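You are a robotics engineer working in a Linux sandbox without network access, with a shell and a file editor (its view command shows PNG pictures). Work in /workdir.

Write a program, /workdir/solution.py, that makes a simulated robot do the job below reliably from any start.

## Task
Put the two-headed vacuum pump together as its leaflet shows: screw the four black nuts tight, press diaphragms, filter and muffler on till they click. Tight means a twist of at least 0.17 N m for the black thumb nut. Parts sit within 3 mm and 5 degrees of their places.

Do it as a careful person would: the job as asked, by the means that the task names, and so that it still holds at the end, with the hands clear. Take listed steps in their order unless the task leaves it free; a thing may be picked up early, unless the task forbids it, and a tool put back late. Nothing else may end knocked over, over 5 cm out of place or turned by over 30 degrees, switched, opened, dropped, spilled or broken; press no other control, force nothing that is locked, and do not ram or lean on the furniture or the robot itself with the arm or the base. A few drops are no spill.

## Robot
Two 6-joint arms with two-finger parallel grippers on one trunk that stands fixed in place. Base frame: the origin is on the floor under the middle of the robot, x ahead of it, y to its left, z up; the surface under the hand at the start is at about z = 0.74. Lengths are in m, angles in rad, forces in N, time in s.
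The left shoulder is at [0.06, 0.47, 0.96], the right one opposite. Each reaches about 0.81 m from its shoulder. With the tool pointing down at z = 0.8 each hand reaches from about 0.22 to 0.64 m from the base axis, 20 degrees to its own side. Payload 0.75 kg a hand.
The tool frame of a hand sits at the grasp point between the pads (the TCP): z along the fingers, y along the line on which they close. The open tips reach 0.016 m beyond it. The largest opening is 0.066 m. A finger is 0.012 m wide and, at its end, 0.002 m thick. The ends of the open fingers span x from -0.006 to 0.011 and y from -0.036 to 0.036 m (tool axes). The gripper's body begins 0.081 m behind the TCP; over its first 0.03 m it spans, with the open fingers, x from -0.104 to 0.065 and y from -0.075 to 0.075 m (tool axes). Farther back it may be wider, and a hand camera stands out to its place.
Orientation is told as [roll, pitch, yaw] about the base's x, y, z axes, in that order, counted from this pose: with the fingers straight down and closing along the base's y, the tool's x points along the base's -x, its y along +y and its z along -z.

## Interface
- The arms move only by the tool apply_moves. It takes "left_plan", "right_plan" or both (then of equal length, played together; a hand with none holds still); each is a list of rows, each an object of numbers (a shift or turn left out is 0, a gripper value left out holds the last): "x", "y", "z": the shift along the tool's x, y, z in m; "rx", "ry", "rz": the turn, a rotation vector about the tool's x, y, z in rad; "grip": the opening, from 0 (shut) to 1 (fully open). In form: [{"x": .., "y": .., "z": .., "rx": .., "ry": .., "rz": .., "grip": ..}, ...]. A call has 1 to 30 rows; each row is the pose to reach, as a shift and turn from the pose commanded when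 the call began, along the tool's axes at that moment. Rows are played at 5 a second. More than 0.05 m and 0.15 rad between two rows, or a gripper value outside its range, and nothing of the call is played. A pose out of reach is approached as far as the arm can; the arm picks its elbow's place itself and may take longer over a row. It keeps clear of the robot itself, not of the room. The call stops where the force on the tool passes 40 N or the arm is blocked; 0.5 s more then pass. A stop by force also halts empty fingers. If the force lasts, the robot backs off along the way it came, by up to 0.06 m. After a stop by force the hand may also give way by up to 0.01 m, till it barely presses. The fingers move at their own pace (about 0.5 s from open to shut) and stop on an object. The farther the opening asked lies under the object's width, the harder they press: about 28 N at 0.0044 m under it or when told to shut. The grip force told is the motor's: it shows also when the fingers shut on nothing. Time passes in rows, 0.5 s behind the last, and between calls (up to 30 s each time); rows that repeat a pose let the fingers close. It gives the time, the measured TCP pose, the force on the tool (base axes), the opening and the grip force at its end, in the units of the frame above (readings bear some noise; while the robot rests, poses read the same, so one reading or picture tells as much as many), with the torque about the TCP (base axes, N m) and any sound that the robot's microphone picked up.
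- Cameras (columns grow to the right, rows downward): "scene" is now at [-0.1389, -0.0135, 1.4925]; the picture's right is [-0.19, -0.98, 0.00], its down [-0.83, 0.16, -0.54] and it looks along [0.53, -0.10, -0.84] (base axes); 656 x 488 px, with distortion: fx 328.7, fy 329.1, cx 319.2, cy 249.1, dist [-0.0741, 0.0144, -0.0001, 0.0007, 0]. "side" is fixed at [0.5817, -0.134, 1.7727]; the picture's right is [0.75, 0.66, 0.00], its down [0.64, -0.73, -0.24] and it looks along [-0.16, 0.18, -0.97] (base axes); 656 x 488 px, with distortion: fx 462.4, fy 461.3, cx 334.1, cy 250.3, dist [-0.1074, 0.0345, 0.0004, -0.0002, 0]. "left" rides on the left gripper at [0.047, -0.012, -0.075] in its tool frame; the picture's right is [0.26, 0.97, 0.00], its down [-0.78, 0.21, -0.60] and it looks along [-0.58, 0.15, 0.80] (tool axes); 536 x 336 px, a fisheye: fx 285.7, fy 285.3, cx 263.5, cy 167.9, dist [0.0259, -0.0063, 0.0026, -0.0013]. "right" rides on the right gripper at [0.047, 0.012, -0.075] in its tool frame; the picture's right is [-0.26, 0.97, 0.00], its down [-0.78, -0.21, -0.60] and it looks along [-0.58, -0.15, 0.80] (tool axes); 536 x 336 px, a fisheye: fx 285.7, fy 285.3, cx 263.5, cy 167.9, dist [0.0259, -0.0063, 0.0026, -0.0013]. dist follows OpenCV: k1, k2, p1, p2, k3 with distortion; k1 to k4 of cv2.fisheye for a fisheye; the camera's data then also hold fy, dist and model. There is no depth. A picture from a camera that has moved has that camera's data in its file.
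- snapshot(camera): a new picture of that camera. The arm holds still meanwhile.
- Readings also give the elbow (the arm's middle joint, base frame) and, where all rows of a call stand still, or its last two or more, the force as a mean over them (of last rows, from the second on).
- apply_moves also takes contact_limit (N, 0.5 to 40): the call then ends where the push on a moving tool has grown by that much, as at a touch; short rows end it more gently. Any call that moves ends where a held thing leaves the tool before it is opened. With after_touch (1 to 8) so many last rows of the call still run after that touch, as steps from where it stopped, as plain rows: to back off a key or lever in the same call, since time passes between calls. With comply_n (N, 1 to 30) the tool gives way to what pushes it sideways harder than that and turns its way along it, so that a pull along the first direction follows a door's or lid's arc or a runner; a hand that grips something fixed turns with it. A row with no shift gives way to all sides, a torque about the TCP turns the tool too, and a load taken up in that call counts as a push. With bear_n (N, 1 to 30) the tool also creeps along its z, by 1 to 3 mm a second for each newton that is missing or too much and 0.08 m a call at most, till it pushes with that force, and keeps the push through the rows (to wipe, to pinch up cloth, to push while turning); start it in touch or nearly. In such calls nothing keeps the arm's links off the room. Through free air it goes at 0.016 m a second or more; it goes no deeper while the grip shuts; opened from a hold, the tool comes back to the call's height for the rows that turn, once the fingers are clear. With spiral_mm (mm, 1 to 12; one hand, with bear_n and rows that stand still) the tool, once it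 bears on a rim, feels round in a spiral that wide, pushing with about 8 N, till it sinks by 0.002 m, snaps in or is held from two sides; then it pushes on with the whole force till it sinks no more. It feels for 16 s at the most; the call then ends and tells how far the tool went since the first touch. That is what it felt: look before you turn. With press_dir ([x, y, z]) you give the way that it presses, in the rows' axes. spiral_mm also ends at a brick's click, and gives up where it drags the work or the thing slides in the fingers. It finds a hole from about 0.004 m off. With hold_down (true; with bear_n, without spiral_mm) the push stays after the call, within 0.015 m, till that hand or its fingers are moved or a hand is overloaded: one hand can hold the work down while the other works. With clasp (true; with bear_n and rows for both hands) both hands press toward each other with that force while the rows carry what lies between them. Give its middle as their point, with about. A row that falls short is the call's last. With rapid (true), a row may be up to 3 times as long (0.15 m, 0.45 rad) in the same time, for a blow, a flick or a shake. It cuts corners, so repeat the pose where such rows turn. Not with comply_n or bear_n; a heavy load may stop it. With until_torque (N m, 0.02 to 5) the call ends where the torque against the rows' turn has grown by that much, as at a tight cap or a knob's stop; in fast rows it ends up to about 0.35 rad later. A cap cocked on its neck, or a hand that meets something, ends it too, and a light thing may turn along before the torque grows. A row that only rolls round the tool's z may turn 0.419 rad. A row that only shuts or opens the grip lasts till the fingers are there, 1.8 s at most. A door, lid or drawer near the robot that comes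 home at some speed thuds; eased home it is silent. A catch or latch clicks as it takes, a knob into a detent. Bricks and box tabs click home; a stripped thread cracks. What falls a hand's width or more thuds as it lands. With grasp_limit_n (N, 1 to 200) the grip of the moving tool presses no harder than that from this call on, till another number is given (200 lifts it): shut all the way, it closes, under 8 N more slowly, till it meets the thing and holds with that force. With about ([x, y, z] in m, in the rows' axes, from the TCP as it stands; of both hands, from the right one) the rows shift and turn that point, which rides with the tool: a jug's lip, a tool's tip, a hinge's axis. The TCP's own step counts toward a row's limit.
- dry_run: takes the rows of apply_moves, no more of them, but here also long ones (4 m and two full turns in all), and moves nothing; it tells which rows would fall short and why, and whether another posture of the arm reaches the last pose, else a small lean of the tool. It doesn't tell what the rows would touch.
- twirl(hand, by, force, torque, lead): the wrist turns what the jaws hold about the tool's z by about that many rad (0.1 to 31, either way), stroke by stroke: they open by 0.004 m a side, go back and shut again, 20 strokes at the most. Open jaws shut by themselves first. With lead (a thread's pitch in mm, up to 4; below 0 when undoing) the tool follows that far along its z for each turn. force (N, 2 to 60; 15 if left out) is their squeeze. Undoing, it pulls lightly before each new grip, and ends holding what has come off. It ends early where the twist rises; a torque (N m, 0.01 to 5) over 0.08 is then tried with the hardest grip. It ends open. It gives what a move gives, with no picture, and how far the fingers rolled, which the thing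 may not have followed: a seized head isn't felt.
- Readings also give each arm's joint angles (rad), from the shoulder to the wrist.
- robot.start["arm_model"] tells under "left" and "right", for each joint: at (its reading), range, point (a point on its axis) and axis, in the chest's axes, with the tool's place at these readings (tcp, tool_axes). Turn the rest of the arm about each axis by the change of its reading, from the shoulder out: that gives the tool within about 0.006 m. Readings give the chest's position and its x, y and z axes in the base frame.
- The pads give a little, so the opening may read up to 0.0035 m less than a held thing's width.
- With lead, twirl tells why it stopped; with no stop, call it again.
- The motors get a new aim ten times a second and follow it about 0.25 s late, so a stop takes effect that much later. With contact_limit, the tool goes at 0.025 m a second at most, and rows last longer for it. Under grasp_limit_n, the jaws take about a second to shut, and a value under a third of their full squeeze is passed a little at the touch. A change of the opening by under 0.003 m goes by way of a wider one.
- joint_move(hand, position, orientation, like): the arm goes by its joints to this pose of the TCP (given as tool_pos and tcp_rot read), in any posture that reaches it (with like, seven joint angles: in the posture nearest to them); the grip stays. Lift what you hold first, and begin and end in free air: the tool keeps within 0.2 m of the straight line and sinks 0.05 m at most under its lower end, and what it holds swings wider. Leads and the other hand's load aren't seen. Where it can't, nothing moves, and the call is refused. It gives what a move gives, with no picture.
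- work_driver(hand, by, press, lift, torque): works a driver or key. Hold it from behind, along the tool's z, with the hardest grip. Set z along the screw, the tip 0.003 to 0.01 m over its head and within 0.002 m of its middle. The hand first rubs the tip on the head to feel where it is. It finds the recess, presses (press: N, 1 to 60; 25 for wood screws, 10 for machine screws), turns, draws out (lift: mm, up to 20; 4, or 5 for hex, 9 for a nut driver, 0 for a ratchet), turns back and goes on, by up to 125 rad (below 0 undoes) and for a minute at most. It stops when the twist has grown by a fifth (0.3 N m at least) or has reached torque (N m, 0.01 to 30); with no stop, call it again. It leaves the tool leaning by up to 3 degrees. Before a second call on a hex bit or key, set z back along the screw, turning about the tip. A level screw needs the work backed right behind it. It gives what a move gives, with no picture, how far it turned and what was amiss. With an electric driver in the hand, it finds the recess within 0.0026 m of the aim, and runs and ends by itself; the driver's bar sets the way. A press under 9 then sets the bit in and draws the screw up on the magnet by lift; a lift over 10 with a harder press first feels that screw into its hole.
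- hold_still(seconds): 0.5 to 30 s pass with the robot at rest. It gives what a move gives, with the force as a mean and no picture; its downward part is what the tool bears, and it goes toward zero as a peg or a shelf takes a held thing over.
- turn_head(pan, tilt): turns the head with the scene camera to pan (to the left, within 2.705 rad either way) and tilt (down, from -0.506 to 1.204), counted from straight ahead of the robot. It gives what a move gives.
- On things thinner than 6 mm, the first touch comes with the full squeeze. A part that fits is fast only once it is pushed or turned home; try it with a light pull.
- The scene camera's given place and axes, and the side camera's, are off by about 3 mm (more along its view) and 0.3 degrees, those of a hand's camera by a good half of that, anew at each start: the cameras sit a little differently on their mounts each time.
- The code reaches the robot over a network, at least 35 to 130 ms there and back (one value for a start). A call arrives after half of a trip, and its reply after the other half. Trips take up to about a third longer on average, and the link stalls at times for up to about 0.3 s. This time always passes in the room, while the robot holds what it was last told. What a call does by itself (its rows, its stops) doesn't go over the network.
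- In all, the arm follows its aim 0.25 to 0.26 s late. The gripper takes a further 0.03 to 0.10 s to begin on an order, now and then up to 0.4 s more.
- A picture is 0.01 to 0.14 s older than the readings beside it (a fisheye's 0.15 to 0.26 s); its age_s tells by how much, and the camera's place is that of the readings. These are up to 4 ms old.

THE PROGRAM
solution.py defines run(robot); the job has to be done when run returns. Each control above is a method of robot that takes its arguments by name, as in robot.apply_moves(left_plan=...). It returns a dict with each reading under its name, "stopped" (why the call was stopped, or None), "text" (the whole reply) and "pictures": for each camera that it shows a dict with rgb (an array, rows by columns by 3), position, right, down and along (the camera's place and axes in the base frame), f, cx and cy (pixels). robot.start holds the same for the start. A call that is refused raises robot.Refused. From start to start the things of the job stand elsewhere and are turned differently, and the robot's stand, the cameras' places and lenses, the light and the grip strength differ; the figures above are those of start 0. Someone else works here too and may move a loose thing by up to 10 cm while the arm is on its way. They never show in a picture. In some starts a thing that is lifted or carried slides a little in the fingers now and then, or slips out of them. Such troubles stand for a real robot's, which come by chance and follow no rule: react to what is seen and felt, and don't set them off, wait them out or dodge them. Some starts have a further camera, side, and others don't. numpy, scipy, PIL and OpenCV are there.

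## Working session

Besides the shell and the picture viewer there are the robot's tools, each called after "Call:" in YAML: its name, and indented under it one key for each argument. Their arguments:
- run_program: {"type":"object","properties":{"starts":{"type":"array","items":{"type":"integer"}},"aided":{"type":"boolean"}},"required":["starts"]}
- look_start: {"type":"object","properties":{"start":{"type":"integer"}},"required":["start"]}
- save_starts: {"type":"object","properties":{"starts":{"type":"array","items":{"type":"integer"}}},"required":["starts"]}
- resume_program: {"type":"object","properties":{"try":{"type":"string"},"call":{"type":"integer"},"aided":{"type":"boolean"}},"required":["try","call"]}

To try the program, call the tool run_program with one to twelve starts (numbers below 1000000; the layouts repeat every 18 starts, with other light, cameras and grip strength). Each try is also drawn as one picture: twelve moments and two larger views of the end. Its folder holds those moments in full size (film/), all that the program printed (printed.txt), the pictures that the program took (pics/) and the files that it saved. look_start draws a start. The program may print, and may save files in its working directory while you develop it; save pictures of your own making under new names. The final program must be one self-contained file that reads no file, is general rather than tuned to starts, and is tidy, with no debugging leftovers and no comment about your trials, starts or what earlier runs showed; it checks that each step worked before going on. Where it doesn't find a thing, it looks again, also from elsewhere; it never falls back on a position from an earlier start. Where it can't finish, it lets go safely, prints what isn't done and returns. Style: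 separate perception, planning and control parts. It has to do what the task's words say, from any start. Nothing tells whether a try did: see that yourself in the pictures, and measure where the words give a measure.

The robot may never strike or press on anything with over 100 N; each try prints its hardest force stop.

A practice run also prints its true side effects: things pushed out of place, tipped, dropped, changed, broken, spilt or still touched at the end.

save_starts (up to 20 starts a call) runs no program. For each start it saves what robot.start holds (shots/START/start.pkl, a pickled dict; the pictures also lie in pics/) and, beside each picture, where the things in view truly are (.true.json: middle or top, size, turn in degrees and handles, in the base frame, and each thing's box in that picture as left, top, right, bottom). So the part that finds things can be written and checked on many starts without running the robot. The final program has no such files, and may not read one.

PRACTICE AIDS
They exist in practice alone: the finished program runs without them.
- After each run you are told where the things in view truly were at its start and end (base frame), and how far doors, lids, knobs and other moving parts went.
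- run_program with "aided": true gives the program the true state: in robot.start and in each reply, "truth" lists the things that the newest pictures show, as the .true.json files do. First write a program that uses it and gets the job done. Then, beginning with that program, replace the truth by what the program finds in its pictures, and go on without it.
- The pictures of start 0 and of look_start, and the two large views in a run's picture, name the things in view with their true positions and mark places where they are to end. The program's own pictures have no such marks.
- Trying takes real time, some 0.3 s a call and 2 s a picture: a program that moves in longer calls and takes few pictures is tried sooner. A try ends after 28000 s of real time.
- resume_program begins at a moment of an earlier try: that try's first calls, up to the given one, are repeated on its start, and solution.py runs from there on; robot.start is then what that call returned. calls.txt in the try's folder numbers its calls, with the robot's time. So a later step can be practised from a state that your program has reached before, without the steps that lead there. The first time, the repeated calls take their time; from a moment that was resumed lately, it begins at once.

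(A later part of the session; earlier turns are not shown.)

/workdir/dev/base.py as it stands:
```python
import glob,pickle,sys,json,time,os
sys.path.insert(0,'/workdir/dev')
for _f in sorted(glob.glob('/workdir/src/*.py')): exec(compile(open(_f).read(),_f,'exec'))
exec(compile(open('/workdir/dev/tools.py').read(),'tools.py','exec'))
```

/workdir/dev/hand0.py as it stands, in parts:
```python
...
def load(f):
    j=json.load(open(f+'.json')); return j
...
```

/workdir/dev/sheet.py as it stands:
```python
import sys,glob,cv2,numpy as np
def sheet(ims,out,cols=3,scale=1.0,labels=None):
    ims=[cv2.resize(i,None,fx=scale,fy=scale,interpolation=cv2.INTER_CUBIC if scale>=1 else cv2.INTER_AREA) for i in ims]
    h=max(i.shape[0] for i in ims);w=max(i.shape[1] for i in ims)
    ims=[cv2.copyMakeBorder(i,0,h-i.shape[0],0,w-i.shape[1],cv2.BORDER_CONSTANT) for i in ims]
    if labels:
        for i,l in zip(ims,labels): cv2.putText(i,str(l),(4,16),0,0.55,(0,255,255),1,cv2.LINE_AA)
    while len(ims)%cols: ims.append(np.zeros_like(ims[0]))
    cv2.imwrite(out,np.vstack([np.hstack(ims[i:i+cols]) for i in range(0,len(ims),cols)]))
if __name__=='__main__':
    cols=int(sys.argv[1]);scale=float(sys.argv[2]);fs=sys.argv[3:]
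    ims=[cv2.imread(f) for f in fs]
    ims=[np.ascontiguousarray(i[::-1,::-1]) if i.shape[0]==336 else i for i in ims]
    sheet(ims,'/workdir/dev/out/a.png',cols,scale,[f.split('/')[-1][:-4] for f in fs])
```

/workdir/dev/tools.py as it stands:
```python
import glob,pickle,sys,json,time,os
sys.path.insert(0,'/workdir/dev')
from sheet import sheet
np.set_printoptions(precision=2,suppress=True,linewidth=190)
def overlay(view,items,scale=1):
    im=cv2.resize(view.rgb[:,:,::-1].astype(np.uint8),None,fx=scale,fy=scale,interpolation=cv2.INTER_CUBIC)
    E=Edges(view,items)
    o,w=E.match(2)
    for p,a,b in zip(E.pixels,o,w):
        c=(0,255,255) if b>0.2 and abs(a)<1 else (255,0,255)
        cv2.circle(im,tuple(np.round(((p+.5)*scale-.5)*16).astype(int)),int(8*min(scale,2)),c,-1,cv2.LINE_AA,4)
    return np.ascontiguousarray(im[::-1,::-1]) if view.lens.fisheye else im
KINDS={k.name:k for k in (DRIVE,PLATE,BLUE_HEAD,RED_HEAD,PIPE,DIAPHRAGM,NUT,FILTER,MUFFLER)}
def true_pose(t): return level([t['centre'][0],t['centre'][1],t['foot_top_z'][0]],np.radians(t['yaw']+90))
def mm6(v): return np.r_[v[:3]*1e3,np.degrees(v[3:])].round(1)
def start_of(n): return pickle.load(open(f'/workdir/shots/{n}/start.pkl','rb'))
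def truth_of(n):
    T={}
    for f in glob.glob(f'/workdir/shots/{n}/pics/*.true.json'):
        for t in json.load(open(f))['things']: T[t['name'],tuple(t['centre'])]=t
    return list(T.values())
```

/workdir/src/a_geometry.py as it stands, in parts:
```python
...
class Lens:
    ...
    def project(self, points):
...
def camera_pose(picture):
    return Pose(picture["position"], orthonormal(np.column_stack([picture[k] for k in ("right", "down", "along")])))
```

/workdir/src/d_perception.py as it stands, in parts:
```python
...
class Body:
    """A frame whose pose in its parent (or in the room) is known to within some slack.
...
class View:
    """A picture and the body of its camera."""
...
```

View /workdir/start0/pics/000_scene.png

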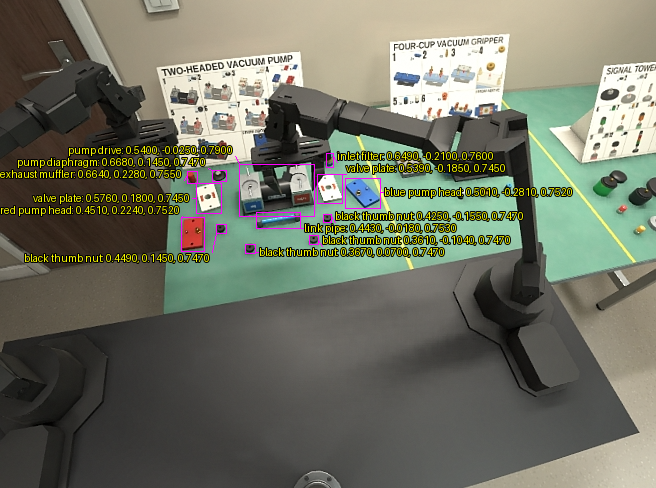

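```bash
cd /workdir; ls runs/010_start12 | head -100; cat runs/010_start12/printed.txt | cut -c1-260 | head -120; ls pics dev/out
```

```text
calls.txt
film.png
lags.pkl
printed.txt
solution.py
v000.png
v001.png
v002.png
v003.png
v004.png
v005.png
v006.png
v007.png
v008.png
v009.png
v010.png
v011.png
v012.png
v013.png
v014.png
v015.png
v016.png
v017.png
v018.png
v019.png
v020.png
v021.png
v022.png
v023.png
v024.png
v025.png
v026.png
v027.png
v028.png
v029.png
v030.png
v031.png
v032.png
v033.png
v034.png
v035.png
v036.png
v037.png
v038.png
v039.png
v040.png
v041.png
v042.png
v043.png
v044.png
v045.png
v046.png
v047.png
v048.png
v049.png
v050.png
v051.png
v052.png
v053.png
v054.png
v055.png
v056.png
v057.png
v058.png
v059.png
v060.png
v061.png
v062.png
v063.png
v064.png
v065.png
 look v000 c4 t7.1 r jump [-2.2  4.3  1.1 -0.1 -1.4 -0.9] off [-2.2  4.3  1.1 -0.1 -1.4 -0.9] plat18:1.00 head175:0.98 plat178:0.97 pipe68:0.91 diap28:0.86 nut41:0.95 nut20:1.00 filt63:0.84 muff21:0.95 driv652:0.83
 look v001 c5 t11.1 r jump [ 0.1  0.6 -0.8  0.1 -0.2  0.2] off [-2.9  6.5  1.1  0.5 -1.4 -0.4] plat91:0.93 head153:0.96 plat186:0.96 head53:0.96 pipe75:0.95 filt61:0.80 driv709:0.76
 look v002 c6 t16.0 r jump [-0.8 -1.7  0.5 -0.2 -0.1 -0.1] off [-3.5  1.7  0.2 -0.4 -0.9 -1. ] head134:0.81 pipe76:0.95 diap19:0.89 nut37:0.92 diap69:0.97 muff19:0.95 driv702:0.76
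pump diaphragm 6.714421506217379 28.0
 look v003 c8 t22.5 r jump [-0.1 -0.5  0.4 -0.  -0.   0. ] off [-3.   4.3  1.  -0.1 -1.1 -0.7] diap117:0.96
 look v004 c9 t24.2 r jump [ 0. -0. -0.  0.  0.  0.] off [-3.1  4.3  0.9 -0.1 -1.1 -0.7] diap118:0.97
 look v005 c11 t26.6 r jump [ 0.1  0.1  0.1 -0.   0.   0. ] off [-3.1  4.4  1.  -0.  -1.  -0.7] diap104:0.89
 look v006 c13 t29.4 r jump [0. 0. 0. 0. 0. 0.] off [-3.   4.4  1.  -0.1 -1.1 -0.7] diap85:0.67 | held [ 8.2 -1.9 22.1] at [ 130.  -164.5   29.6    0.2   -0.5    8.1] sd [0.2 0.1 0.3 0.6 0.7 0.8]
width 0.0148
 look v007 c16 t35.0 r jump [-0.7 -0.4 -0.3 -0.   0.   0. ] off [-3.   6.3  1.3  0.4 -1.3 -0.3] head57:1.00 plat172:0.98 diap80:0.80 filt79:0.86 driv395:0.80 | held [ 8.2 -1.9 22. ] at [ -1.1 -70.7  78.2   0.2   0.2 -14.5] sd [0.2 0.1 0.3 0.6 0.8 0.8]
 look v008 c17 t36.8 r jump [ 0.6 -0.  -0.1  0.  -0.1  0. ] off [-2.4  6.3  1.1  0.4 -1.4 -0.2] head49:1.00 plat181:0.98 diap77:0.83 filt80:0.85 driv404:0.79 | held [ 8.4 -1.9 22. ] at [ -0.3 -70.1  70.8   0.    0.7 -14.8] sd [0.2 0.1 0.3 0.6 0.9 0.8]
 look v009 c18 t38.9 r jump [-0.1 -0.1  0.   0.  -0.1 -0.1] off [-2.7  6.3  1.2  0.5 -1.4 -0.3] head44:1.00 plat192:0.97 diap54:0.76 filt82:0.87 driv412:0.80 | held [ 8.3 -1.9 21.5] at [ -0.3 -69.9  63.4   0.1   0.3 -15. ] sd [0.3 0.1 0.5 0.6 0.8 0.8]
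entered True
   ! call 19 t=40.2 None ['heard: snap']
 look v010 c19 t40.2 r jump [-0.2  0.1  0.1  0.  -0.   0. ] off [-2.8  6.4  1.2  0.5 -1.5 -0.3] head43:1.00 plat191:1.00 diap52:0.79 filt82:0.85 driv393:0.78 | held [ 9.2 -1.7 20.5] at [ -1.8 -70.   61.8  -0.2   1.5 -14.9] sd [0.3 0.1 0.5 0.6 0.9 0.8]
 look v011 c22 t45.0 r jump [ 0.4  0.1 -0.7 -0.   0.1  0.1] off [-2.2  6.5  0.7  0.5 -1.4 -0.3] head108:0.99 plat158:0.96 diap19:0.95 diap84:0.57 filt76:0.89 driv446:0.89
   TRUTH [('hragm', [0.64, 0.161, 0.747], [0.74, 0.754], -94.0, 0), ('hragm', [0.54, -0.095, 0.808], [0.801, 0.816], -106.0, 0)]
[ -0.16 -69.48  61.75]
valve plate 2.4759823585559815 16.0
 look v012 c25 t49.8 r jump [-0.2 -2.1  0.  -0.1  0.2  0.1] off [-1.9  3.5  1.2 -0.  -1.2 -0.3] head254:0.88 plat230:1.00 driv142:0.68
 look v013 c26 t51.5 r jump [-0.  -0.7 -0.1  0.1  0.   0.1] off [-2.2  3.   1.1  0.1 -1.2 -0.2] head243:0.83 plat299:0.97 driv125:0.69
 look v014 c29 t55.0 r jump [-0.1 -0.4 -0.3  0.  -0.1  0. ] off [-2.5  2.9  0.7  0.2 -1.3 -0.2] head198:0.76 plat330:0.95 driv85:0.48
 look v015 c31 t58.3 r jump [ 0.4 -0.1  0.1 -0.   0.  -0. ] off [-1.7  3.1  0.9  0.1 -1.3 -0.3] head239:0.82 plat296:0.97 driv112:0.64 | held [ 3.6 -2.  18.1] at [ -21.9 -180.    29.1   -0.3    0.6    4.1] sd [0.1 0.  0.1 0.2 0.1 0.1]
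width 0.0548
 look v016 c34 t63.4 r jump [-0.1  0.5  0.3  0.  -0.  -0.1] off [-1.2  4.9  0.7  0.  -1.5 -0.8] head165:0.96 plat296:0.86 diap40:0.93 filt72:0.89 driv244:0.83 | held [ 3.5 -2.  18.2] at [ -1.9 -70.8 111.2  -0.2   0.2  -0.2] sd [0.1 0.  0.1 0.2 0.1 0.1]
 look v017 c35 t65.2 r jump [-0.2  0.4  0.2  0.   0.   0. ] off [-1.5  5.2  1.   0.1 -1.5 -0.7] head147:0.97 plat296:0.89 diap28:0.89 filt74:0.85 driv218:0.78 | held [ 3.5 -2.  18.2] at [ -0.3 -69.8 102.7  -0.    0.1  -0.1] sd [0.1 0.  0.1 0.2 0.1 0.1]
 look v018 c36 t67.2 r jump [ 0.2 -0.2 -0.  -0.  -0.  -0. ] off [-1.3  4.9  0.9  0.  -1.5 -0.7] head141:0.97 plat296:0.90 filt75:0.87 driv194:0.81 | held [ 3.5 -2.  18.2] at [ -0.5 -71.   92.6   0.    0.2  -0. ] sd [0.1 0.  0.1 0.2 0.1 0.1]
entered True
 look v019 c37 t69.4 r jump [ 0.2 -0.  -0.1  0.  -0.   0.1] off [-1.4  4.8  0.7  0.1 -1.5 -0.6] head89:1.00 plat279:0.94 filt49:0.88 driv170:0.82 | held [ 3.5 -2.  18.2] at [ -0.5 -71.2  65.9  -0.1   0.   -0. ] sd [0.1 0.  0.1 0.2 0.1 0.1]
 look v020 c40 t74.3 r jump [ 0.1  0.2 -0.1 -0.  -0.   0. ] off [-1.   5.1  0.7  0.1 -1.5 -0.7] head162:0.95 plat225:1.00 diap26:0.96 filt68:0.84 driv268:0.84
   TRUTH [('plate', [0.542, 0.153, 0.745], [0.74, 0.75], -100.0, 0), ('plate', [0.539, -0.096, 0.811], [0.806, 0.816], -90.0, 0)]
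[ -0.3  -70.92  65.78]
blue pump head 2.0971695554987013 16.0
 look v021 c43 t80.0 r jump [ 0.4  0.2  0.3  0.1 -0.1  0. ] off [-0.9  4.5  1.7  0.1 -1.4 -0.3] head237:0.94 filt110:0.88 driv61:0.85
 look v022 c44 t81.8 r jump [ 0.2  0.  -0.6  0.   0.   0. ] off [-1.1  4.6  0.9  0.1 -1.3 -0.2] head305:0.90 filt121:0.97
 look v023 c46 t84.3 r jump [ 0.   0.   0.2 -0.  -0.  -0. ] off [-1.3  4.7  1.1  0.1 -1.3 -0.2] head326:0.87 filt124:0.93
 look v024 c48 t87.7 r jump [-0.  -0.3 -0.1 -0.1  0.  -0. ] off [-0.9  4.3  1.1 -0.  -1.3 -0.3] head310:0.87 filt67:1.00 driv28:0.93 | held [ 4.1 -2.  19.1] at [ -32.9 -260.9   28.9   -0.2   -0.1   -8.1] sd [0.1 0.  0.1 0.2 0.1 0.1]
width 0.055
 look v025 c51 t93.2 r jump [ 0.   0.6  0.6 -0.  -0.1  0. ] off [-1.1  5.3  1.1 -0.  -1.6 -0.7] head309:0.89 diap38:0.92 filt72:0.88 driv241:0.88 | held [ 4.1 -2.  19.1] at [ -1.3 -69.8 109.2  -0.5   0.3   0.1] sd [0.1 0.  0.1 0.2 0.1 0.1]
 look v026 c52 t95.0 r jump [-0.  -0.2 -0.2 -0.1  0.   0. ] off [-1.1  5.1  0.9 -0.1 -1.6 -0.7] head309:0.88 diap34:0.88 filt73:0.85 driv217:0.87 | held [ 4.  -2.  19.1] at [  0.3 -70.6 106.6  -0.1   0.1  -0.2] sd [0.1 0.  0.1 0.2 0.1 0.1]
 look v027 c55 t98.8 r jump [-0.1 -0.   0.2  0.   0.  -0. ] off [-1.3  5.   1.  -0.  -1.6 -0.7] head310:0.89 filt74:0.85 driv196:0.85 | held [ 4.  -2.  19.1] at [  0.2 -70.9  92.4  -0.2  -0.   -0.4] sd [0.1 0.  0.1 0.2 0.1 0.1]
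entered True
 look v028 c56 t100.5 r jump [ 0.1  0.3 -0.2  0.  -0.  -0.1] off [-1.4  5.2  0.7 -0.  -1.5 -0.7] head292:0.86 filt59:0.86 driv169:0.76 | held [ 4.  -2.  19.1] at [ -0.5 -71.3  76.   -0.    0.2  -0.1] sd [0.1 0.  0.1 0.2 0.1 0.1]
 look v029 c59 t105.6 r jump [-0.1  0.1 -0.3 -0.1 -0.1  0.1] off [-1.1  5.3  0.5 -0.1 -1.7 -0.7] plat16:1.00 head230:0.92 diap40:0.95 filt72:0.90 driv283:0.84
   TRUTH [(' head', [0.539, -0.096, 0.828], [0.816, 0.841], -90.0, 0)]
[ -0.21 -70.93  75.93]
 look v030 c61 t110.9 r jump [ 0.9  1.2 -0.6  0.1  0.   0. ] off [-4.2  4.6  1.5  0.4 -0.8 -0.3] head81:0.84 plat25:0.56 pipe78:0.82 nut56:0.96 nut75:0.96 nut38:0.92 driv342:0.71
 look v031 c62 t112.6 r jump [ 0.3  0.4 -0.6 -0.1 -0.   0. ] off [-4.2  4.9  0.8  0.4 -0.9 -0.2] head42:0.79 plat29:0.62 pipe82:0.82 nut42:0.83 nut90:0.86 nut51:0.75 driv298:0.63
 look v032 c64 t115.0 r jump [ 0.4  0.1 -0.2  0.1 -0.   0. ] off [-4.1  5.   0.7  0.5 -0.9 -0.2] head17:1.00 plat29:0.83 pipe94:0.79 nut102:0.75 nut32:0.84 driv325:0.70
 look v033 c66 t117.9 r jump [ 0.1  0.3  0.  -0.  -0.   0.1] off [-3.8  5.2  1.1  0.4 -1.  -0.1] head29:0.90 pipe36:0.81 nut58:0.95 nut78:0.71 nut23:0.87 driv196:0.68 | held [ 8.  -1.9 20.1] at [-141.2 -103.    33.    -0.    -0.    45.8] sd [0.4 0.2 0.7 0.8 0.
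width 0.0224
 look v034 c69 t124.0 r jump [-0.1  0.6 -0.2  0.   0.1 -0.1] off [-3.5  1.9 -1.1 -0.4 -0.7 -1.2] head195:0.84 pipe38:0.89 diap25:0.92 nut40:0.93 nut78:0.67 driv164:0.79 | held [ 7.9 -2.1 20.5] at [ 41.5 -69.  115.1  -0.4  -0.4  75.6] sd [0.4 0.2 0.7 0.8 0.9 0.
 look v035 c70 t125.9 r jump [ 0.3  0.2  0.   0.1 -0.   0. ] off [-3.3  2.  -1.1 -0.4 -0.7 -1.1] head217:0.78 pipe37:0.92 diap28:0.96 nut41:0.93 nut77:0.71 driv88:0.83 | held [ 7.7 -2.2 20.8] at [ 40.5 -70.1 102.7  -0.1  -0.4  75.7] sd [0.4 0.2 0.7 0.7 0.8 0.8
 look v036 c70 t125.9 r jump [-0.  0. -0. -0.  0.  0.] off [-3.3  2.1 -1.1 -0.4 -0.7 -1.1] head217:0.78 pipe37:0.95 diap27:0.96 nut41:0.93 nut78:0.74 driv87:0.84 | held [ 7.7 -2.2 20.8] at [ 40.5 -70.  102.6  -0.2  -0.5  75.7] sd [0.4 0.2 0.7 0.7 0.8 0.8]
[([0.58, -0.095, 0.851], [0.843, 0.858], -30.0, 0), ([0.54, -0.025, 0.79], [0.74, 0.84], -90.0, 0)]
    r n4 dq [-1. 17. -2.  4. -4. -7.] miss [-0.4 -3.8  7.4  0.9 -2.5 -2.6] [-0.5 -0.5 -0. ] F [-29.5  -15.7    1.1    0.06  -0.43  -0.16] 0.0224
 look v037 c71 t128.5 r jump [-0.2 -0.   0.1 -0.   0.   0.1] off [-3.6  2.  -1.1 -0.4 -0.7 -1. ] head233:0.75 plat25:1.00 pipe18:0.94 diap29:0.97 nut41:0.93 nut78:0.73 driv72:0.75 | held [ 7.7 -2.1 20.8] at [ 40.4 -69.7  93.1   0.3  -0.5  75.9] sd [0.4 0.2 0.7
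[([0.58, -0.095, 0.841], [0.834, 0.849], -29.0, 0), ([0.54, -0.025, 0.79], [0.74, 0.84], -90.0, 0)]
CHECKPOINT 71
    r n14 dq [ 195.   -4.   18. -697.  -18. 1802.] miss [-0.8  6.4 -3.   5.2  2.5 -2.3] [-0.7 -0.1 -3.5] F [-22.4  -19.1    3.5    0.36  -0.05   0.15] 0.0224
 look v038 c72 t133.8 r jump [-0.3  0.2  0.5 -0.  -0.1  0. ] off [-2.2  5.6  1.6  0.3 -1.6 -0.4] head127:0.91 nut77:0.53 filt78:0.90 driv43:0.81 | held [ 7.8 -2.  19.7] at [ 40.  -70.   94.2  -0.2  -1.8  -4.3] sd [0.4 0.2 0.7 0.8 1.  0.8]
STROKE 0 [([0.58, -0.095, 0.841], [0.834, 0.849], -110.0, 0), ([0.54, -0.025, 0.79], [0.74, 0.84], -90.0, 0)]
    r n14 dq [ -198.    14.   -27.   698.    23. -1800.] miss [-0.5  0.2 -3.6  4.5  1.4 -1.8] [0.3 0.7 1.4] F [-26.1  -13.5   -0.6    0.06  -0.35  -0.11] 0.0326
 look v039 c74 t141.1 r jump [ 0.1  0.6 -0.2  0.  -0.1  0.1] off [-3.5  2.3 -1.  -0.4 -0.8 -1. ] head223:0.75 plat30:0.97 diap48:0.92 nut41:0.93 nut102:0.78 muff21:1.00 driv80:0.72
   back [([0.58, -0.095, 0.841], [0.834, 0.849], -110.0, 0), ([0.54, -0.025, 0.79], [0.74, 0.84], -90.0, 0)] [ 40.07 -70.27  93.52]
    r n14 dq [ 195.  -11.   33. -690.  -35. 1798.] miss [ 0.4  6.6 -1.3 -4.3 -1.1 12.8] [ 0.2 -0.5 -3.5] F [-26.7  -23.     5.4    0.19  -0.2    0.15] 0.0227
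 look v040 c76 t147.3 r jump [-0.4 -0.1  0.5 -0.  -0.1 -0. ] off [-2.3  5.4  1.7  0.2 -1.6 -0.5] head132:0.83 nut76:0.55 filt80:0.93 driv53:0.81 | held [ 6.4 -2.  18.2] at [ 39.4 -70.1  94.3  -0.2  -1.6  -3.9] sd [0.4 0.2 0.7 0.8 1.  0. ]
STROKE 1 [([0.58, -0.095, 0.841], [0.833, 0.848], 167.0, 0), ([0.54, -0.025, 0.79], [0.74, 0.84], -90.0, 0)]
    r n14 dq [ -197.    15.   -32.   689.    26. -1788.] miss [  0.5   3.  -12.7  -1.    7.8   0.2] [0.7 0.8 2.2] F [-26.4  -14.7   -0.4    0.04  -0.33  -0.1 ] 0.0315
 look v041 c78 t154.5 r jump [ 0.2  0.3 -0.   0.  -0.   0.1] off [-3.4  2.1 -0.9 -0.4 -0.8 -1. ] head224:0.77 plat31:1.00 diap42:0.98 nut41:0.93 nut97:0.77 muff23:0.96 driv66:0.65
   back [([0.58, -0.095, 0.841], [0.833, 0.848], 167.0, 0), ([0.54, -0.025, 0.79], [0.74, 0.84], -90.0, 0)] [ 40.02 -70.27  93.26]
    r n14 dq [ 198.  -12.   34. -700.  -32. 1810.] miss [-2.1  2.3  7.5  3.2 -8.6 -1.9] [-0.  -0.7 -3.8] F [-24.6  -22.     3.3    0.3   -0.25   0.12] 0.0228
 look v042 c80 t160.8 r jump [-0.5  0.2  0.3 -0.  -0.1  0.1] off [-2.4  5.6  1.6  0.2 -1.7 -0.4] head138:0.82 nut74:0.65 filt78:0.87 driv48:0.79 | held [ 5.7 -1.9 18.4] at [ 39.6 -70.1  93.9  -0.1  -1.1  -4.4] sd [0.4 0.2 0.7 0.8 0.8 0. ]
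STROKE 2 [([0.58, -0.095, 0.841], [0.833, 0.848], 85.0, 0), ([0.54, -0.025, 0.79], [0.74, 0.84], -90.0, 0)]
    r n14 dq [ -201.    14.   -34.   700.    25. -1811.] miss [ -0.6 -10.   12.3   4.   -6.7  -4. ] [-0.3 -0.1  2.6] F [-26.6  -14.5   -0.1    0.17  -0.28  -0.15] 0.0318
 look v043 c82 t167.8 r jump [-0.1 -0.1 -0.3  0.1 -0.  -0. ] off [-3.7  1.8 -1.1 -0.4 -0.8 -1.1] head215:0.76 plat31:1.00 diap42:0.95 nut41:0.95 nut101:0.72 muff23:0.91 driv69:0.65
   back [([0.58, -0.095, 0.841], [0.833, 0.848], 85.0, 0), ([0.54, -0.025, 0.79], [0.74, 0.84], -90.0, 0)] [ 40.06 -70.27  93.05]
    r n14 dq [ 195.  -17.   45. -689.  -41. 1798.] miss [-0.9  8.7 -5.6  3.1  4.3  0.6] [-0.3 -0.5 -4. ] F [-22.4  -19.9    3.4    0.24  -0.18   0.16] 0.0227
 look v044 c84 t174.1 r jump [-0.7  0.1  0.3 -0.  -0.1 -0.1] off [-2.8  5.6  1.6  0.2 -1.7 -0.6] head140:0.79 nut77:0.68 filt80:0.93 driv49:0.80 | held [ 5.8 -2.  17.5] at [ 39.6 -70.2  93.8   0.1  -1.1  -4.2] sd [0.4 0.2 0.7 0.8 0.9 0. ]
STROKE 3 [([0.581, -0.095, 0.84], [0.833, 0.848], 4.0, 0), ([0.54, -0.025, 0.79], [0.74, 0.84], -90.0, 0)]
    r n14 dq [ -198.    19.   -45.   695.    40. -1805.] miss [-1.1 -8.3 10.2  5.2 -4.3 -2.4] [-0.4 -0.1  2.2] F [-28.2  -14.8    0.     0.02  -0.34  -0.1 ] 0.0315
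 look v045 c86 t181.3 r jump [-0.3  0.  -0.2  0.1 -0.  -0. ] off [-4.   1.9 -1.1 -0.3 -0.8 -1.1] head204:0.77 plat32:0.47 diap42:0.95 nut41:0.93 nut101:0.79 muff23:0.91 driv60:0.63
   back [([0.581, -0.095, 0.841], [0.833, 0.848], 4.0, 0), ([0.54, -0.025, 0.79], [0.74, 0.84], -90.0, 0)] [ 40.06 -70.28  92.88]
    r n14 dq [ 194.  -20.   51. -690.  -50. 1796.] miss [ -0.3  12.8 -13.5   0.8   8.5   5.1] [ 0.2 -0.2 -3.8] F [-20.1  -17.3    4.7    0.12  -0.04   0.18] 0.0225
 look v046 c88 t187.6 r jump [-0.4  0.1  0.3 -0.1 -0.1 -0.1] off [-2.7  5.6  1.7  0.2 -1.7 -0.6] head138:0.82 nut76:0.67 filt80:0.93 driv54:0.78 | held [ 6.1 -2.  17.9] at [ 39.7 -70.2  93.6  -0.   -1.7  -3.9] sd [0.4 0.2 0.7 0.8 0.8 0. ]
STROKE 4 [([0.581, -0.095, 0.84], [0.833, 0.848], -77.0, 0), ([0.541, -0.025, 0.79], [0.74, 0.84], -90.0, 0)]
    r n14 dq [ -198.    21.   -47.   695.    42. -1794.] miss [-1.3 -9.2 13.2  6.1 -6.2 -9.1] [-0.5 -0.2  1.9] F [-27.1  -14.4   -0.6    0.05  -0.36  -0.12] 0.0323
 look v047 c90 t194.6 r jump [-0.7 -0.1 -0.1  0.1  0.  -0. ] off [-4.4  1.8 -1.  -0.4 -0.8 -1.1] head204:0.76 plat32:0.50 pipe16:0.81 diap44:0.93 nut41:0.93 nut101:0.76 muff23:0.91 driv62:0.66
   back [([0.581, -0.095, 0.84], [0.833, 0.848], -77.0, 0), ([0.541, -0.025, 0.79], [0.74, 0.84], -90.0, 0)] [ 40.13 -70.33  92.63]
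    r n14 dq [ 193.  -11.   33. -685.  -36. 1791.] miss [-0.7  7.4 -2.6  2.2 -2.6  1.2] [ 0.2  0.1 -3.8] F [-10.3   -7.9    6.7    0.01   0.1    0.05] 0.0229
 look v048 c92 t200.9 r jump [-0.5  0.   0.2 -0.  -0.1 -0.1] off [-2.9  5.4  1.6  0.2 -1.7 -0.6] head133:0.83 nut76:0.59 filt80:0.89 driv46:0.80 | held [ 6.6 -2.  17.9] at [ 39.8 -70.2  93.4  -0.1  -1.8  -4.3] sd [0.4 0.2 0.7 0.8 1.1 0. ]
STROKE 5 [([0.581, -0.095, 0.84], [0.833, 0.848], -161.0, 0), ([0.541, -0.025, 0.79], [0.74, 0.84], -90.0, 0)]
    r n14 dq [ -197.    10.   -25.   692.    24. -1797.] miss [-0.4  1.9 -6.7  5.8  4.9 -3.9] [-0.1  1.   1.3] F [-27.1  -14.6   -0.1    0.07  -0.35  -0.18] 0.0316
 look v049 c94 t207.9 r jump [-0.8 -0.  -0.3  0.  -0.  -0.1] off [-4.6  1.8 -1.2 -0.4 -0.8 -1.2] head197:0.75 plat34:0.50 pipe26:0.88 diap41:0.98 nut41:0.93 nut100:0.76 muff23:0.91 driv55:0.69
   back [([0.581, -0.095, 0.84], [0.833, 0.848], -161.0, 0), ([0.541, -0.025, 0.79], [0.74, 0.84], -90.0, 0)] [ 40.13 -70.29  92.37]
    r n14 dq [ 197.   -9.   30. -691.  -31. 1801.] miss [ 0.1  8.2 -4.   0.1  0.8  8.9] [-0.2 -0.1 -3.9] F [-23.   -20.4    3.5    0.31  -0.1    0.15] 0.0229
 look v050 c96 t214.1 r jump [-0.5  0.2  0.2 -0.  -0.1 -0.1] off [-3.   5.6  1.6  0.2 -1.7 -0.7] head142:0.80 nut75:0.64 filt78:0.88 driv52:0.81 | held [ 5.5 -1.9 19.3] at [ 40.1 -70.2  93.2  -0.1  -2.   -3.9] sd [0.4 0.2 0.7 0.8 0.9 0. ]
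STROKE 6 [([0.581, -0.095, 0.84], [0.832, 0.847], 117.0, 0), ([0.541, -0.025, 0.79], [0.74, 0.84], -90.0, 0)]
    r n14 dq [ -199.    20.   -42.   695.    32. -1797.] miss [ 0.5  1.1 -5.5  1.9  1.5 -0.7] [0.4 1.  1.3] F [-27.1  -14.7   -0.9    0.03  -0.36  -0.13] 0.0319
 look v051 c98 t221.1 r jump [-0.7 -0.   0.1 -0.  -0.  -0.1] off [-4.6  1.9 -0.9 -0.4 -0.8 -1.2] head196:0.78 plat35:0.51 pipe26:0.96 diap44:0.95 nut41:0.95 nut94:0.71 muff23:0.91 driv70:0.66
   back [([0.581, -0.095, 0.84], [0.832, 0.847], 117.0, 0), ([0.541, -0.025, 0.79], [0.74, 0.84], -90.0, 0)] [ 40.28 -70.37  92.33]
    r n14 dq [ 198.  -13.   37. -691.  -37. 1802.] miss [-0.7  7.8 -3.3  1.8  0.5 -4. ] [-0.1 -0.3 -3.9] F [-23.2  -21.3    3.1    0.34  -0.25   0.13] 0.0226
 look v052 c100 t227.2 r jump [-0.4  0.   0.1 -0.  -0.1 -0.1] off [-3.   5.5  1.6  0.2 -1.7 -0.7] head146:0.80 nut76:0.61 filt78:0.88 driv48:0.81 | held [ 5.1 -1.9 19.6] at [ 40.3 -70.   93.1   0.2  -2.4  -4.5] sd [0.4 0.2 0.7 0.8 0.9 0. ]
STROKE 7 [([0.582, -0.095, 0.84], [0.832, 0.847], 38.0, 0), ([0.541, -0.025, 0.79], [0.74, 0.84], -89.0, 0)]
    r n14 dq [ -199.    24.   -49.   694.    38. -1808.] miss [  1.2   2.9 -11.6   3.    9.1  -1.6] [-0.3  1.5  2. ] F [-23.7  -12.4    0.3    0.08  -0.34  -0.15] 0.0322
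 look v053 c102 t234.2 r jump [-0.9 -0.2  0.2 -0.  -0.  -0.1] off [-4.9  1.7 -0.8 -0.4 -0.8 -1.2] head194:0.78 plat37:0.51 pipe27:0.89 diap42:0.95 nut41:0.93 nut99:0.74 muff23:0.96 driv62:0.77
   back [([0.582, -0.095, 0.84], [0.832, 0.847], 38.0, 0), ([0.541, -0.025, 0.79], [0.74, 0.84], -89.0, 0)] [ 40.42 -70.39  92.22]
    r n14 dq [ 198.  -14.   40. -688.  -41. 1801.] miss [ 0.1  5.7  1.5  0.  -4.1  5.7] [-0.3  0.  -3.9] F [-25.9  -22.4    4.     0.14  -0.11   0.14] 0.0223
 look v054 c104 t240.4 r jump [-0.4 -0.1  0.1 -0.1 -0.1 -0. ] off [-3.   5.3  1.6  0.1 -1.7 -0.6] head146:0.79 nut72:0.61 filt78:0.86 driv55:0.76 | held [ 4.7 -2.  19.2] at [ 40.5 -70.2  92.7  -0.2  -2.4  -4.1] sd [0.5 0.2 0.7 0.8 0.9 0. ]
STROKE 8 [([0.582, -0.095, 0.839], [0.832, 0.847], -45.0, 0), ([0.541, -0.025, 0.79], [0.74, 0.84], -89.0, 0)]
    r n14 dq [ -199.    19.   -39.   691.    30. -1786.] miss [-1.2 -7.7  8.4  5.6 -2.2 -6.1] [-0.5 -0.1  2.4] F [-27.   -14.5   -0.9    0.05  -0.38  -0.13] 0.0326
 look v055 c106 t247.4 r jump [-0.9 -0.   0.1 -0.  -0.  -0.2] off [-5.   1.8 -0.9 -0.4 -0.8 -1.3] head192:0.78 plat35:0.51 pipe24:0.88 diap46:0.93 nut41:0.93 nut95:0.71 muff23:0.91 driv70:0.79
   back [([0.582, -0.095, 0.839], [0.832, 0.847], -45.0, 0), ([0.541, -0.025, 0.79], [0.74, 0.84], -89.0, 0)] [ 40.43 -70.42  91.98]
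    r n14 dq [ 193.  -13.   37. -683.  -38. 1791.] miss [ -0.2   1.8   9.   -0.8 -10.9   5. ] [-0.2 -0.1 -3.7] F [-24.8  -20.9    1.7    0.38  -0.21   0.14] 0.0227
 look v056 c108 t253.7 r jump [-0.4 -0.1  0.3 -0.  -0.1 -0.1] off [-3.   5.2  1.7  0.2 -1.7 -0.7] head137:0.85 nut76:0.64 filt80:0.86 driv47:0.91 | held [ 6.1 -2.  18. ] at [ 40.4 -70.2  92.5  -0.2  -1.7  -4.2] sd [0.5 0.2 0.7 0.8 1.  0. ]
STROKE 9 [([0.582, -0.095, 0.839], [0.832, 0.847], -127.0, 0), ([0.541, -0.025, 0.79], [0.74, 0.84], -89.0, 0)]
    r n14 dq [ -196.     5.   -14.   686.    16. -1792.] miss [ 0.3 -2.2 -3.1  5.7  3.6 -5.1] [-0.4  1.3  2.7] F [-27.2  -15.     0.2    0.04  -0.34  -0.11] 0.0315
 look v057 c110 t260.7 r jump [-0.8 -0.1  0.1  0.  -0.1 -0.1] off [-5.   1.7 -0.8 -0.4 -0.8 -1.2] head191:0.78 plat39:0.49 pipe22:1.00 diap41:0.98 nut41:0.98 nut97:0.70 muff23:0.91 driv52:0.85
   back [([0.582, -0.095, 0.839], [0.832, 0.847], -127.0, 0), ([0.541, -0.025, 0.79], [0.74, 0.84], -89.0, 0)] [ 40.43 -70.4   91.75]
    r n14 dq [ 197.  -19.   50. -682.  -48. 1796.] miss [ -0.4  14.1 -16.9   5.4  12.7   1.2] [-0.3  0.1 -4. ] F [-20.9  -17.9    2.2    0.15  -0.13   0.11] 0.0226
dev/out:
a.png
all0.png
all1.png
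b.png

pics:
```

```bash
cd /workdir; python3 dev/sheet.py 2 0.8 runs/010_start12/v000.png runs/010_start12/v002.png runs/010_start12/v036.png runs/010_start12/v040.png
```

```text
(no output)
```

View /workdir/dev/out/a.png

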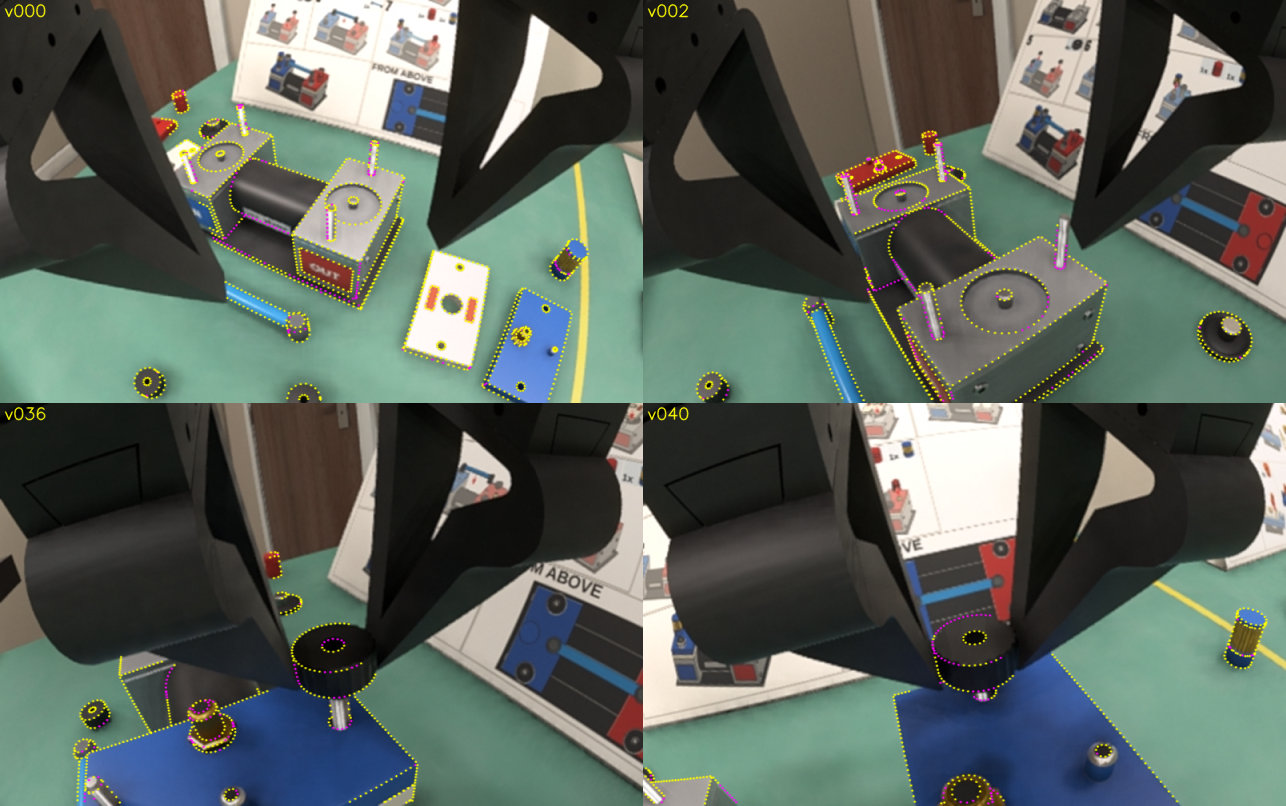

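```bash
cd /workdir; cat > dev/crop.py <<'E'
from base import *
ims=[]
for n in range(18):
    st=start_of(n); p=st['pictures']['scene']; v=View(p,Body(camera_pose(p)))
    c=v.project(np.array([0.52,-0.03,0.74])).astype(int)
    im=p['rgb'][max(0,c[1]-70):c[1]+70,max(0,c[0]-140):c[0]+140,::-1]
    ims.append(np.ascontiguousarray(im))
    print(n,st['head pan, tilt'],np.round(p['position'],3),st['left_tool_pos'],st['right_tool_pos'],list(st['pictures']),round(p['f']))
sheet(ims,'/workdir/dev/out/a.png',3,1.6,list(range(18)))
E
cd dev; python3 crop.py; python3 -c "
import pickle;st=pickle.load(open('/workdir/shots/0/start.pkl','rb'));print(st.keys());print(st['text'][:1500])"
```

```text
0 [-0.195, 1.004] [-0.14 -0.01  1.49] [0.3635, 0.2075, 1.0482] [0.3481, -0.0631, 0.9768] ['scene', 'right', 'left', 'side'] 329
1 [-0.178, 0.709] [-0.12 -0.01  1.51] [0.3846, 0.3047, 1.0087] [0.2858, -0.0463, 1.0657] ['scene', 'right', 'left', 'side'] 279
2 [-0.056, 0.897] [-0.13 -0.    1.5 ] [0.3287, 0.2595, 1.0986] [0.3505, -0.0474, 0.9767] ['scene', 'right', 'left', 'side'] 328
3 [-0.202, 1.012] [-0.14 -0.01  1.49] [0.3353, 0.2511, 1.0979] [0.3504, -0.0524, 1.0291] ['scene', 'right', 'left', 'side'] 290
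4 [-0.066, 0.833] [-0.13 -0.01  1.5 ] [0.3107, 0.1704, 1.0961] [0.3497, -0.0523, 0.9762] ['scene', 'right', 'left', 'side'] 326
5 [0.197, 0.82] [-0.13  0.02  1.51] [0.3896, 0.3268, 1.0966] [0.3436, -0.0831, 0.9767] ['scene', 'right', 'left', 'side'] 310
6 [0.007, 0.836] [-0.13  0.    1.5 ] [0.382, 0.3031, 1.0782] [0.2787, -0.0802, 1.0658] ['scene', 'right', 'left', 'side'] 353
7 [-0.157, 0.967] [-0.14 -0.01  1.5 ] [0.3989, 0.2102, 1.0109] [0.2877, -0.0371, 1.0437] ['scene', 'right', 'left', 'side'] 352
8 [-0.049, 0.74] [-0.12 -0.    1.51] [0.3527, 0.2261, 1.0323] [0.3423, -0.0902, 1.0014] ['scene', 'right', 'left', 'side'] 344
9 [0.007, 0.958] [-0.14  0.    1.5 ] [0.3509, 0.2272, 1.0198] [0.3494, -0.0562, 0.9766] ['scene', 'right', 'left', 'side'] 370
10 [-0.033, 1.035] [-0.14 -0.    1.49] [0.3474, 0.2327, 1.0847] [0.3435, -0.0847, 1.0178] ['scene', 'right', 'left', 'side'] 317
11 [-0.124, 0.815] [-0.13 -0.01  1.51] [0.4395, 0.3444, 1.0422] [0.2797, -0.0769, 1.0587] ['scene', 'right', 'left', 'side'] 290
12 [-0.297, 0.949] [-0.14 -0.02  1.5 ] [0.315, 0.1616, 1.0373] [0.3428, -0.0874, 1.0258] ['scene', 'right', 'left', 'side'] 293
13 [-0.024, 0.929] [-0.13 -0.    1.5 ] [0.3178, 0.1572, 1.065] [0.335, -0.1132, 1.0202] ['scene', 'right', 'left', 'side'] 338
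14 [-0.009, 0.794] [-0.13 -0.    1.51] [0.3113, 0.1698, 1.107] [0.3352, -0.1145, 1.0274] ['scene', 'right', 'left', 'side'] 323
15 [-0.073, 0.902] [-0.13 -0.01  1.5 ] [0.4276, 0.2403, 1.0064] [0.3391, -0.1005, 0.977] ['scene', 'right', 'left', 'side'] 309
16 [-0.124, 1.04] [-0.14 -0.01  1.49] [0.4144, 0.3455, 1.0156] [0.3497, -0.0542, 1.0154] ['scene', 'right', 'left', 'side'] 313
17 [-0.185, 0.984] [-0.14 -0.01  1.49] [0.2928, 0.2003, 1.0987] [0.3427, -0.0873, 0.9772] ['scene', 'right', 'left', 'side'] 323
dict_keys(['stopped', 'text', 'time_s', 'left_tool_pos', 'left_tcp_rot', 'left_force', 'left_wrist_torque', 'left_grip_width', 'left_grip_force', 'left_joint angles', 'left_elbow', 'right_tool_pos', 'right_tcp_rot', 'right_force', 'right_wrist_torque', 'right_grip_width', 'right_grip_force', 'right_joint angles', 'right_elbow', 'chest position', 'chest axes', 'head pan, tilt', 'pictures', 'arm_model'])
time_s: 0.0
left_tool_pos: [0.3635, 0.2075, 1.0482]
left_tcp_rot: [0.009, 0.007, 0.0]
left_force: [0.8, -0.1, -0.5]
left_wrist_torque: [-0.02, 0.0, 0.0]
left_grip_width: 0.0661
left_grip_force: 0.0
left_joint angles: [0.714, 0.15, 0.0, 1.421, -0.002, 1.583, 0.712]
left_elbow: [0.1359, 0.4009, 1.2472]
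right_tool_pos: [0.3481, -0.0631, 0.9768]
right_tcp_rot: [-0.012, 0.007, 0.002]
right_force: [0.1, 0.0, -0.3]
right_wrist_torque: [0.04, -0.01, -0.01]
right_grip_width: 0.066
right_grip_force: 0.0
right_joint angles: [0.955, 0.524, 0.0, 1.093, 0.0, 1.539, 0.953]
right_elbow: [0.1742, -0.3056, 1.1897]
chest position: [0.0001, -0.0001, 0.96]
chest axes: [[1.0, 0.0, 0.0], [0.0, 1.0, 0.0], [0.0, 0.0, 1.0]]
head pan, tilt: [-0.195, 1.004]
```

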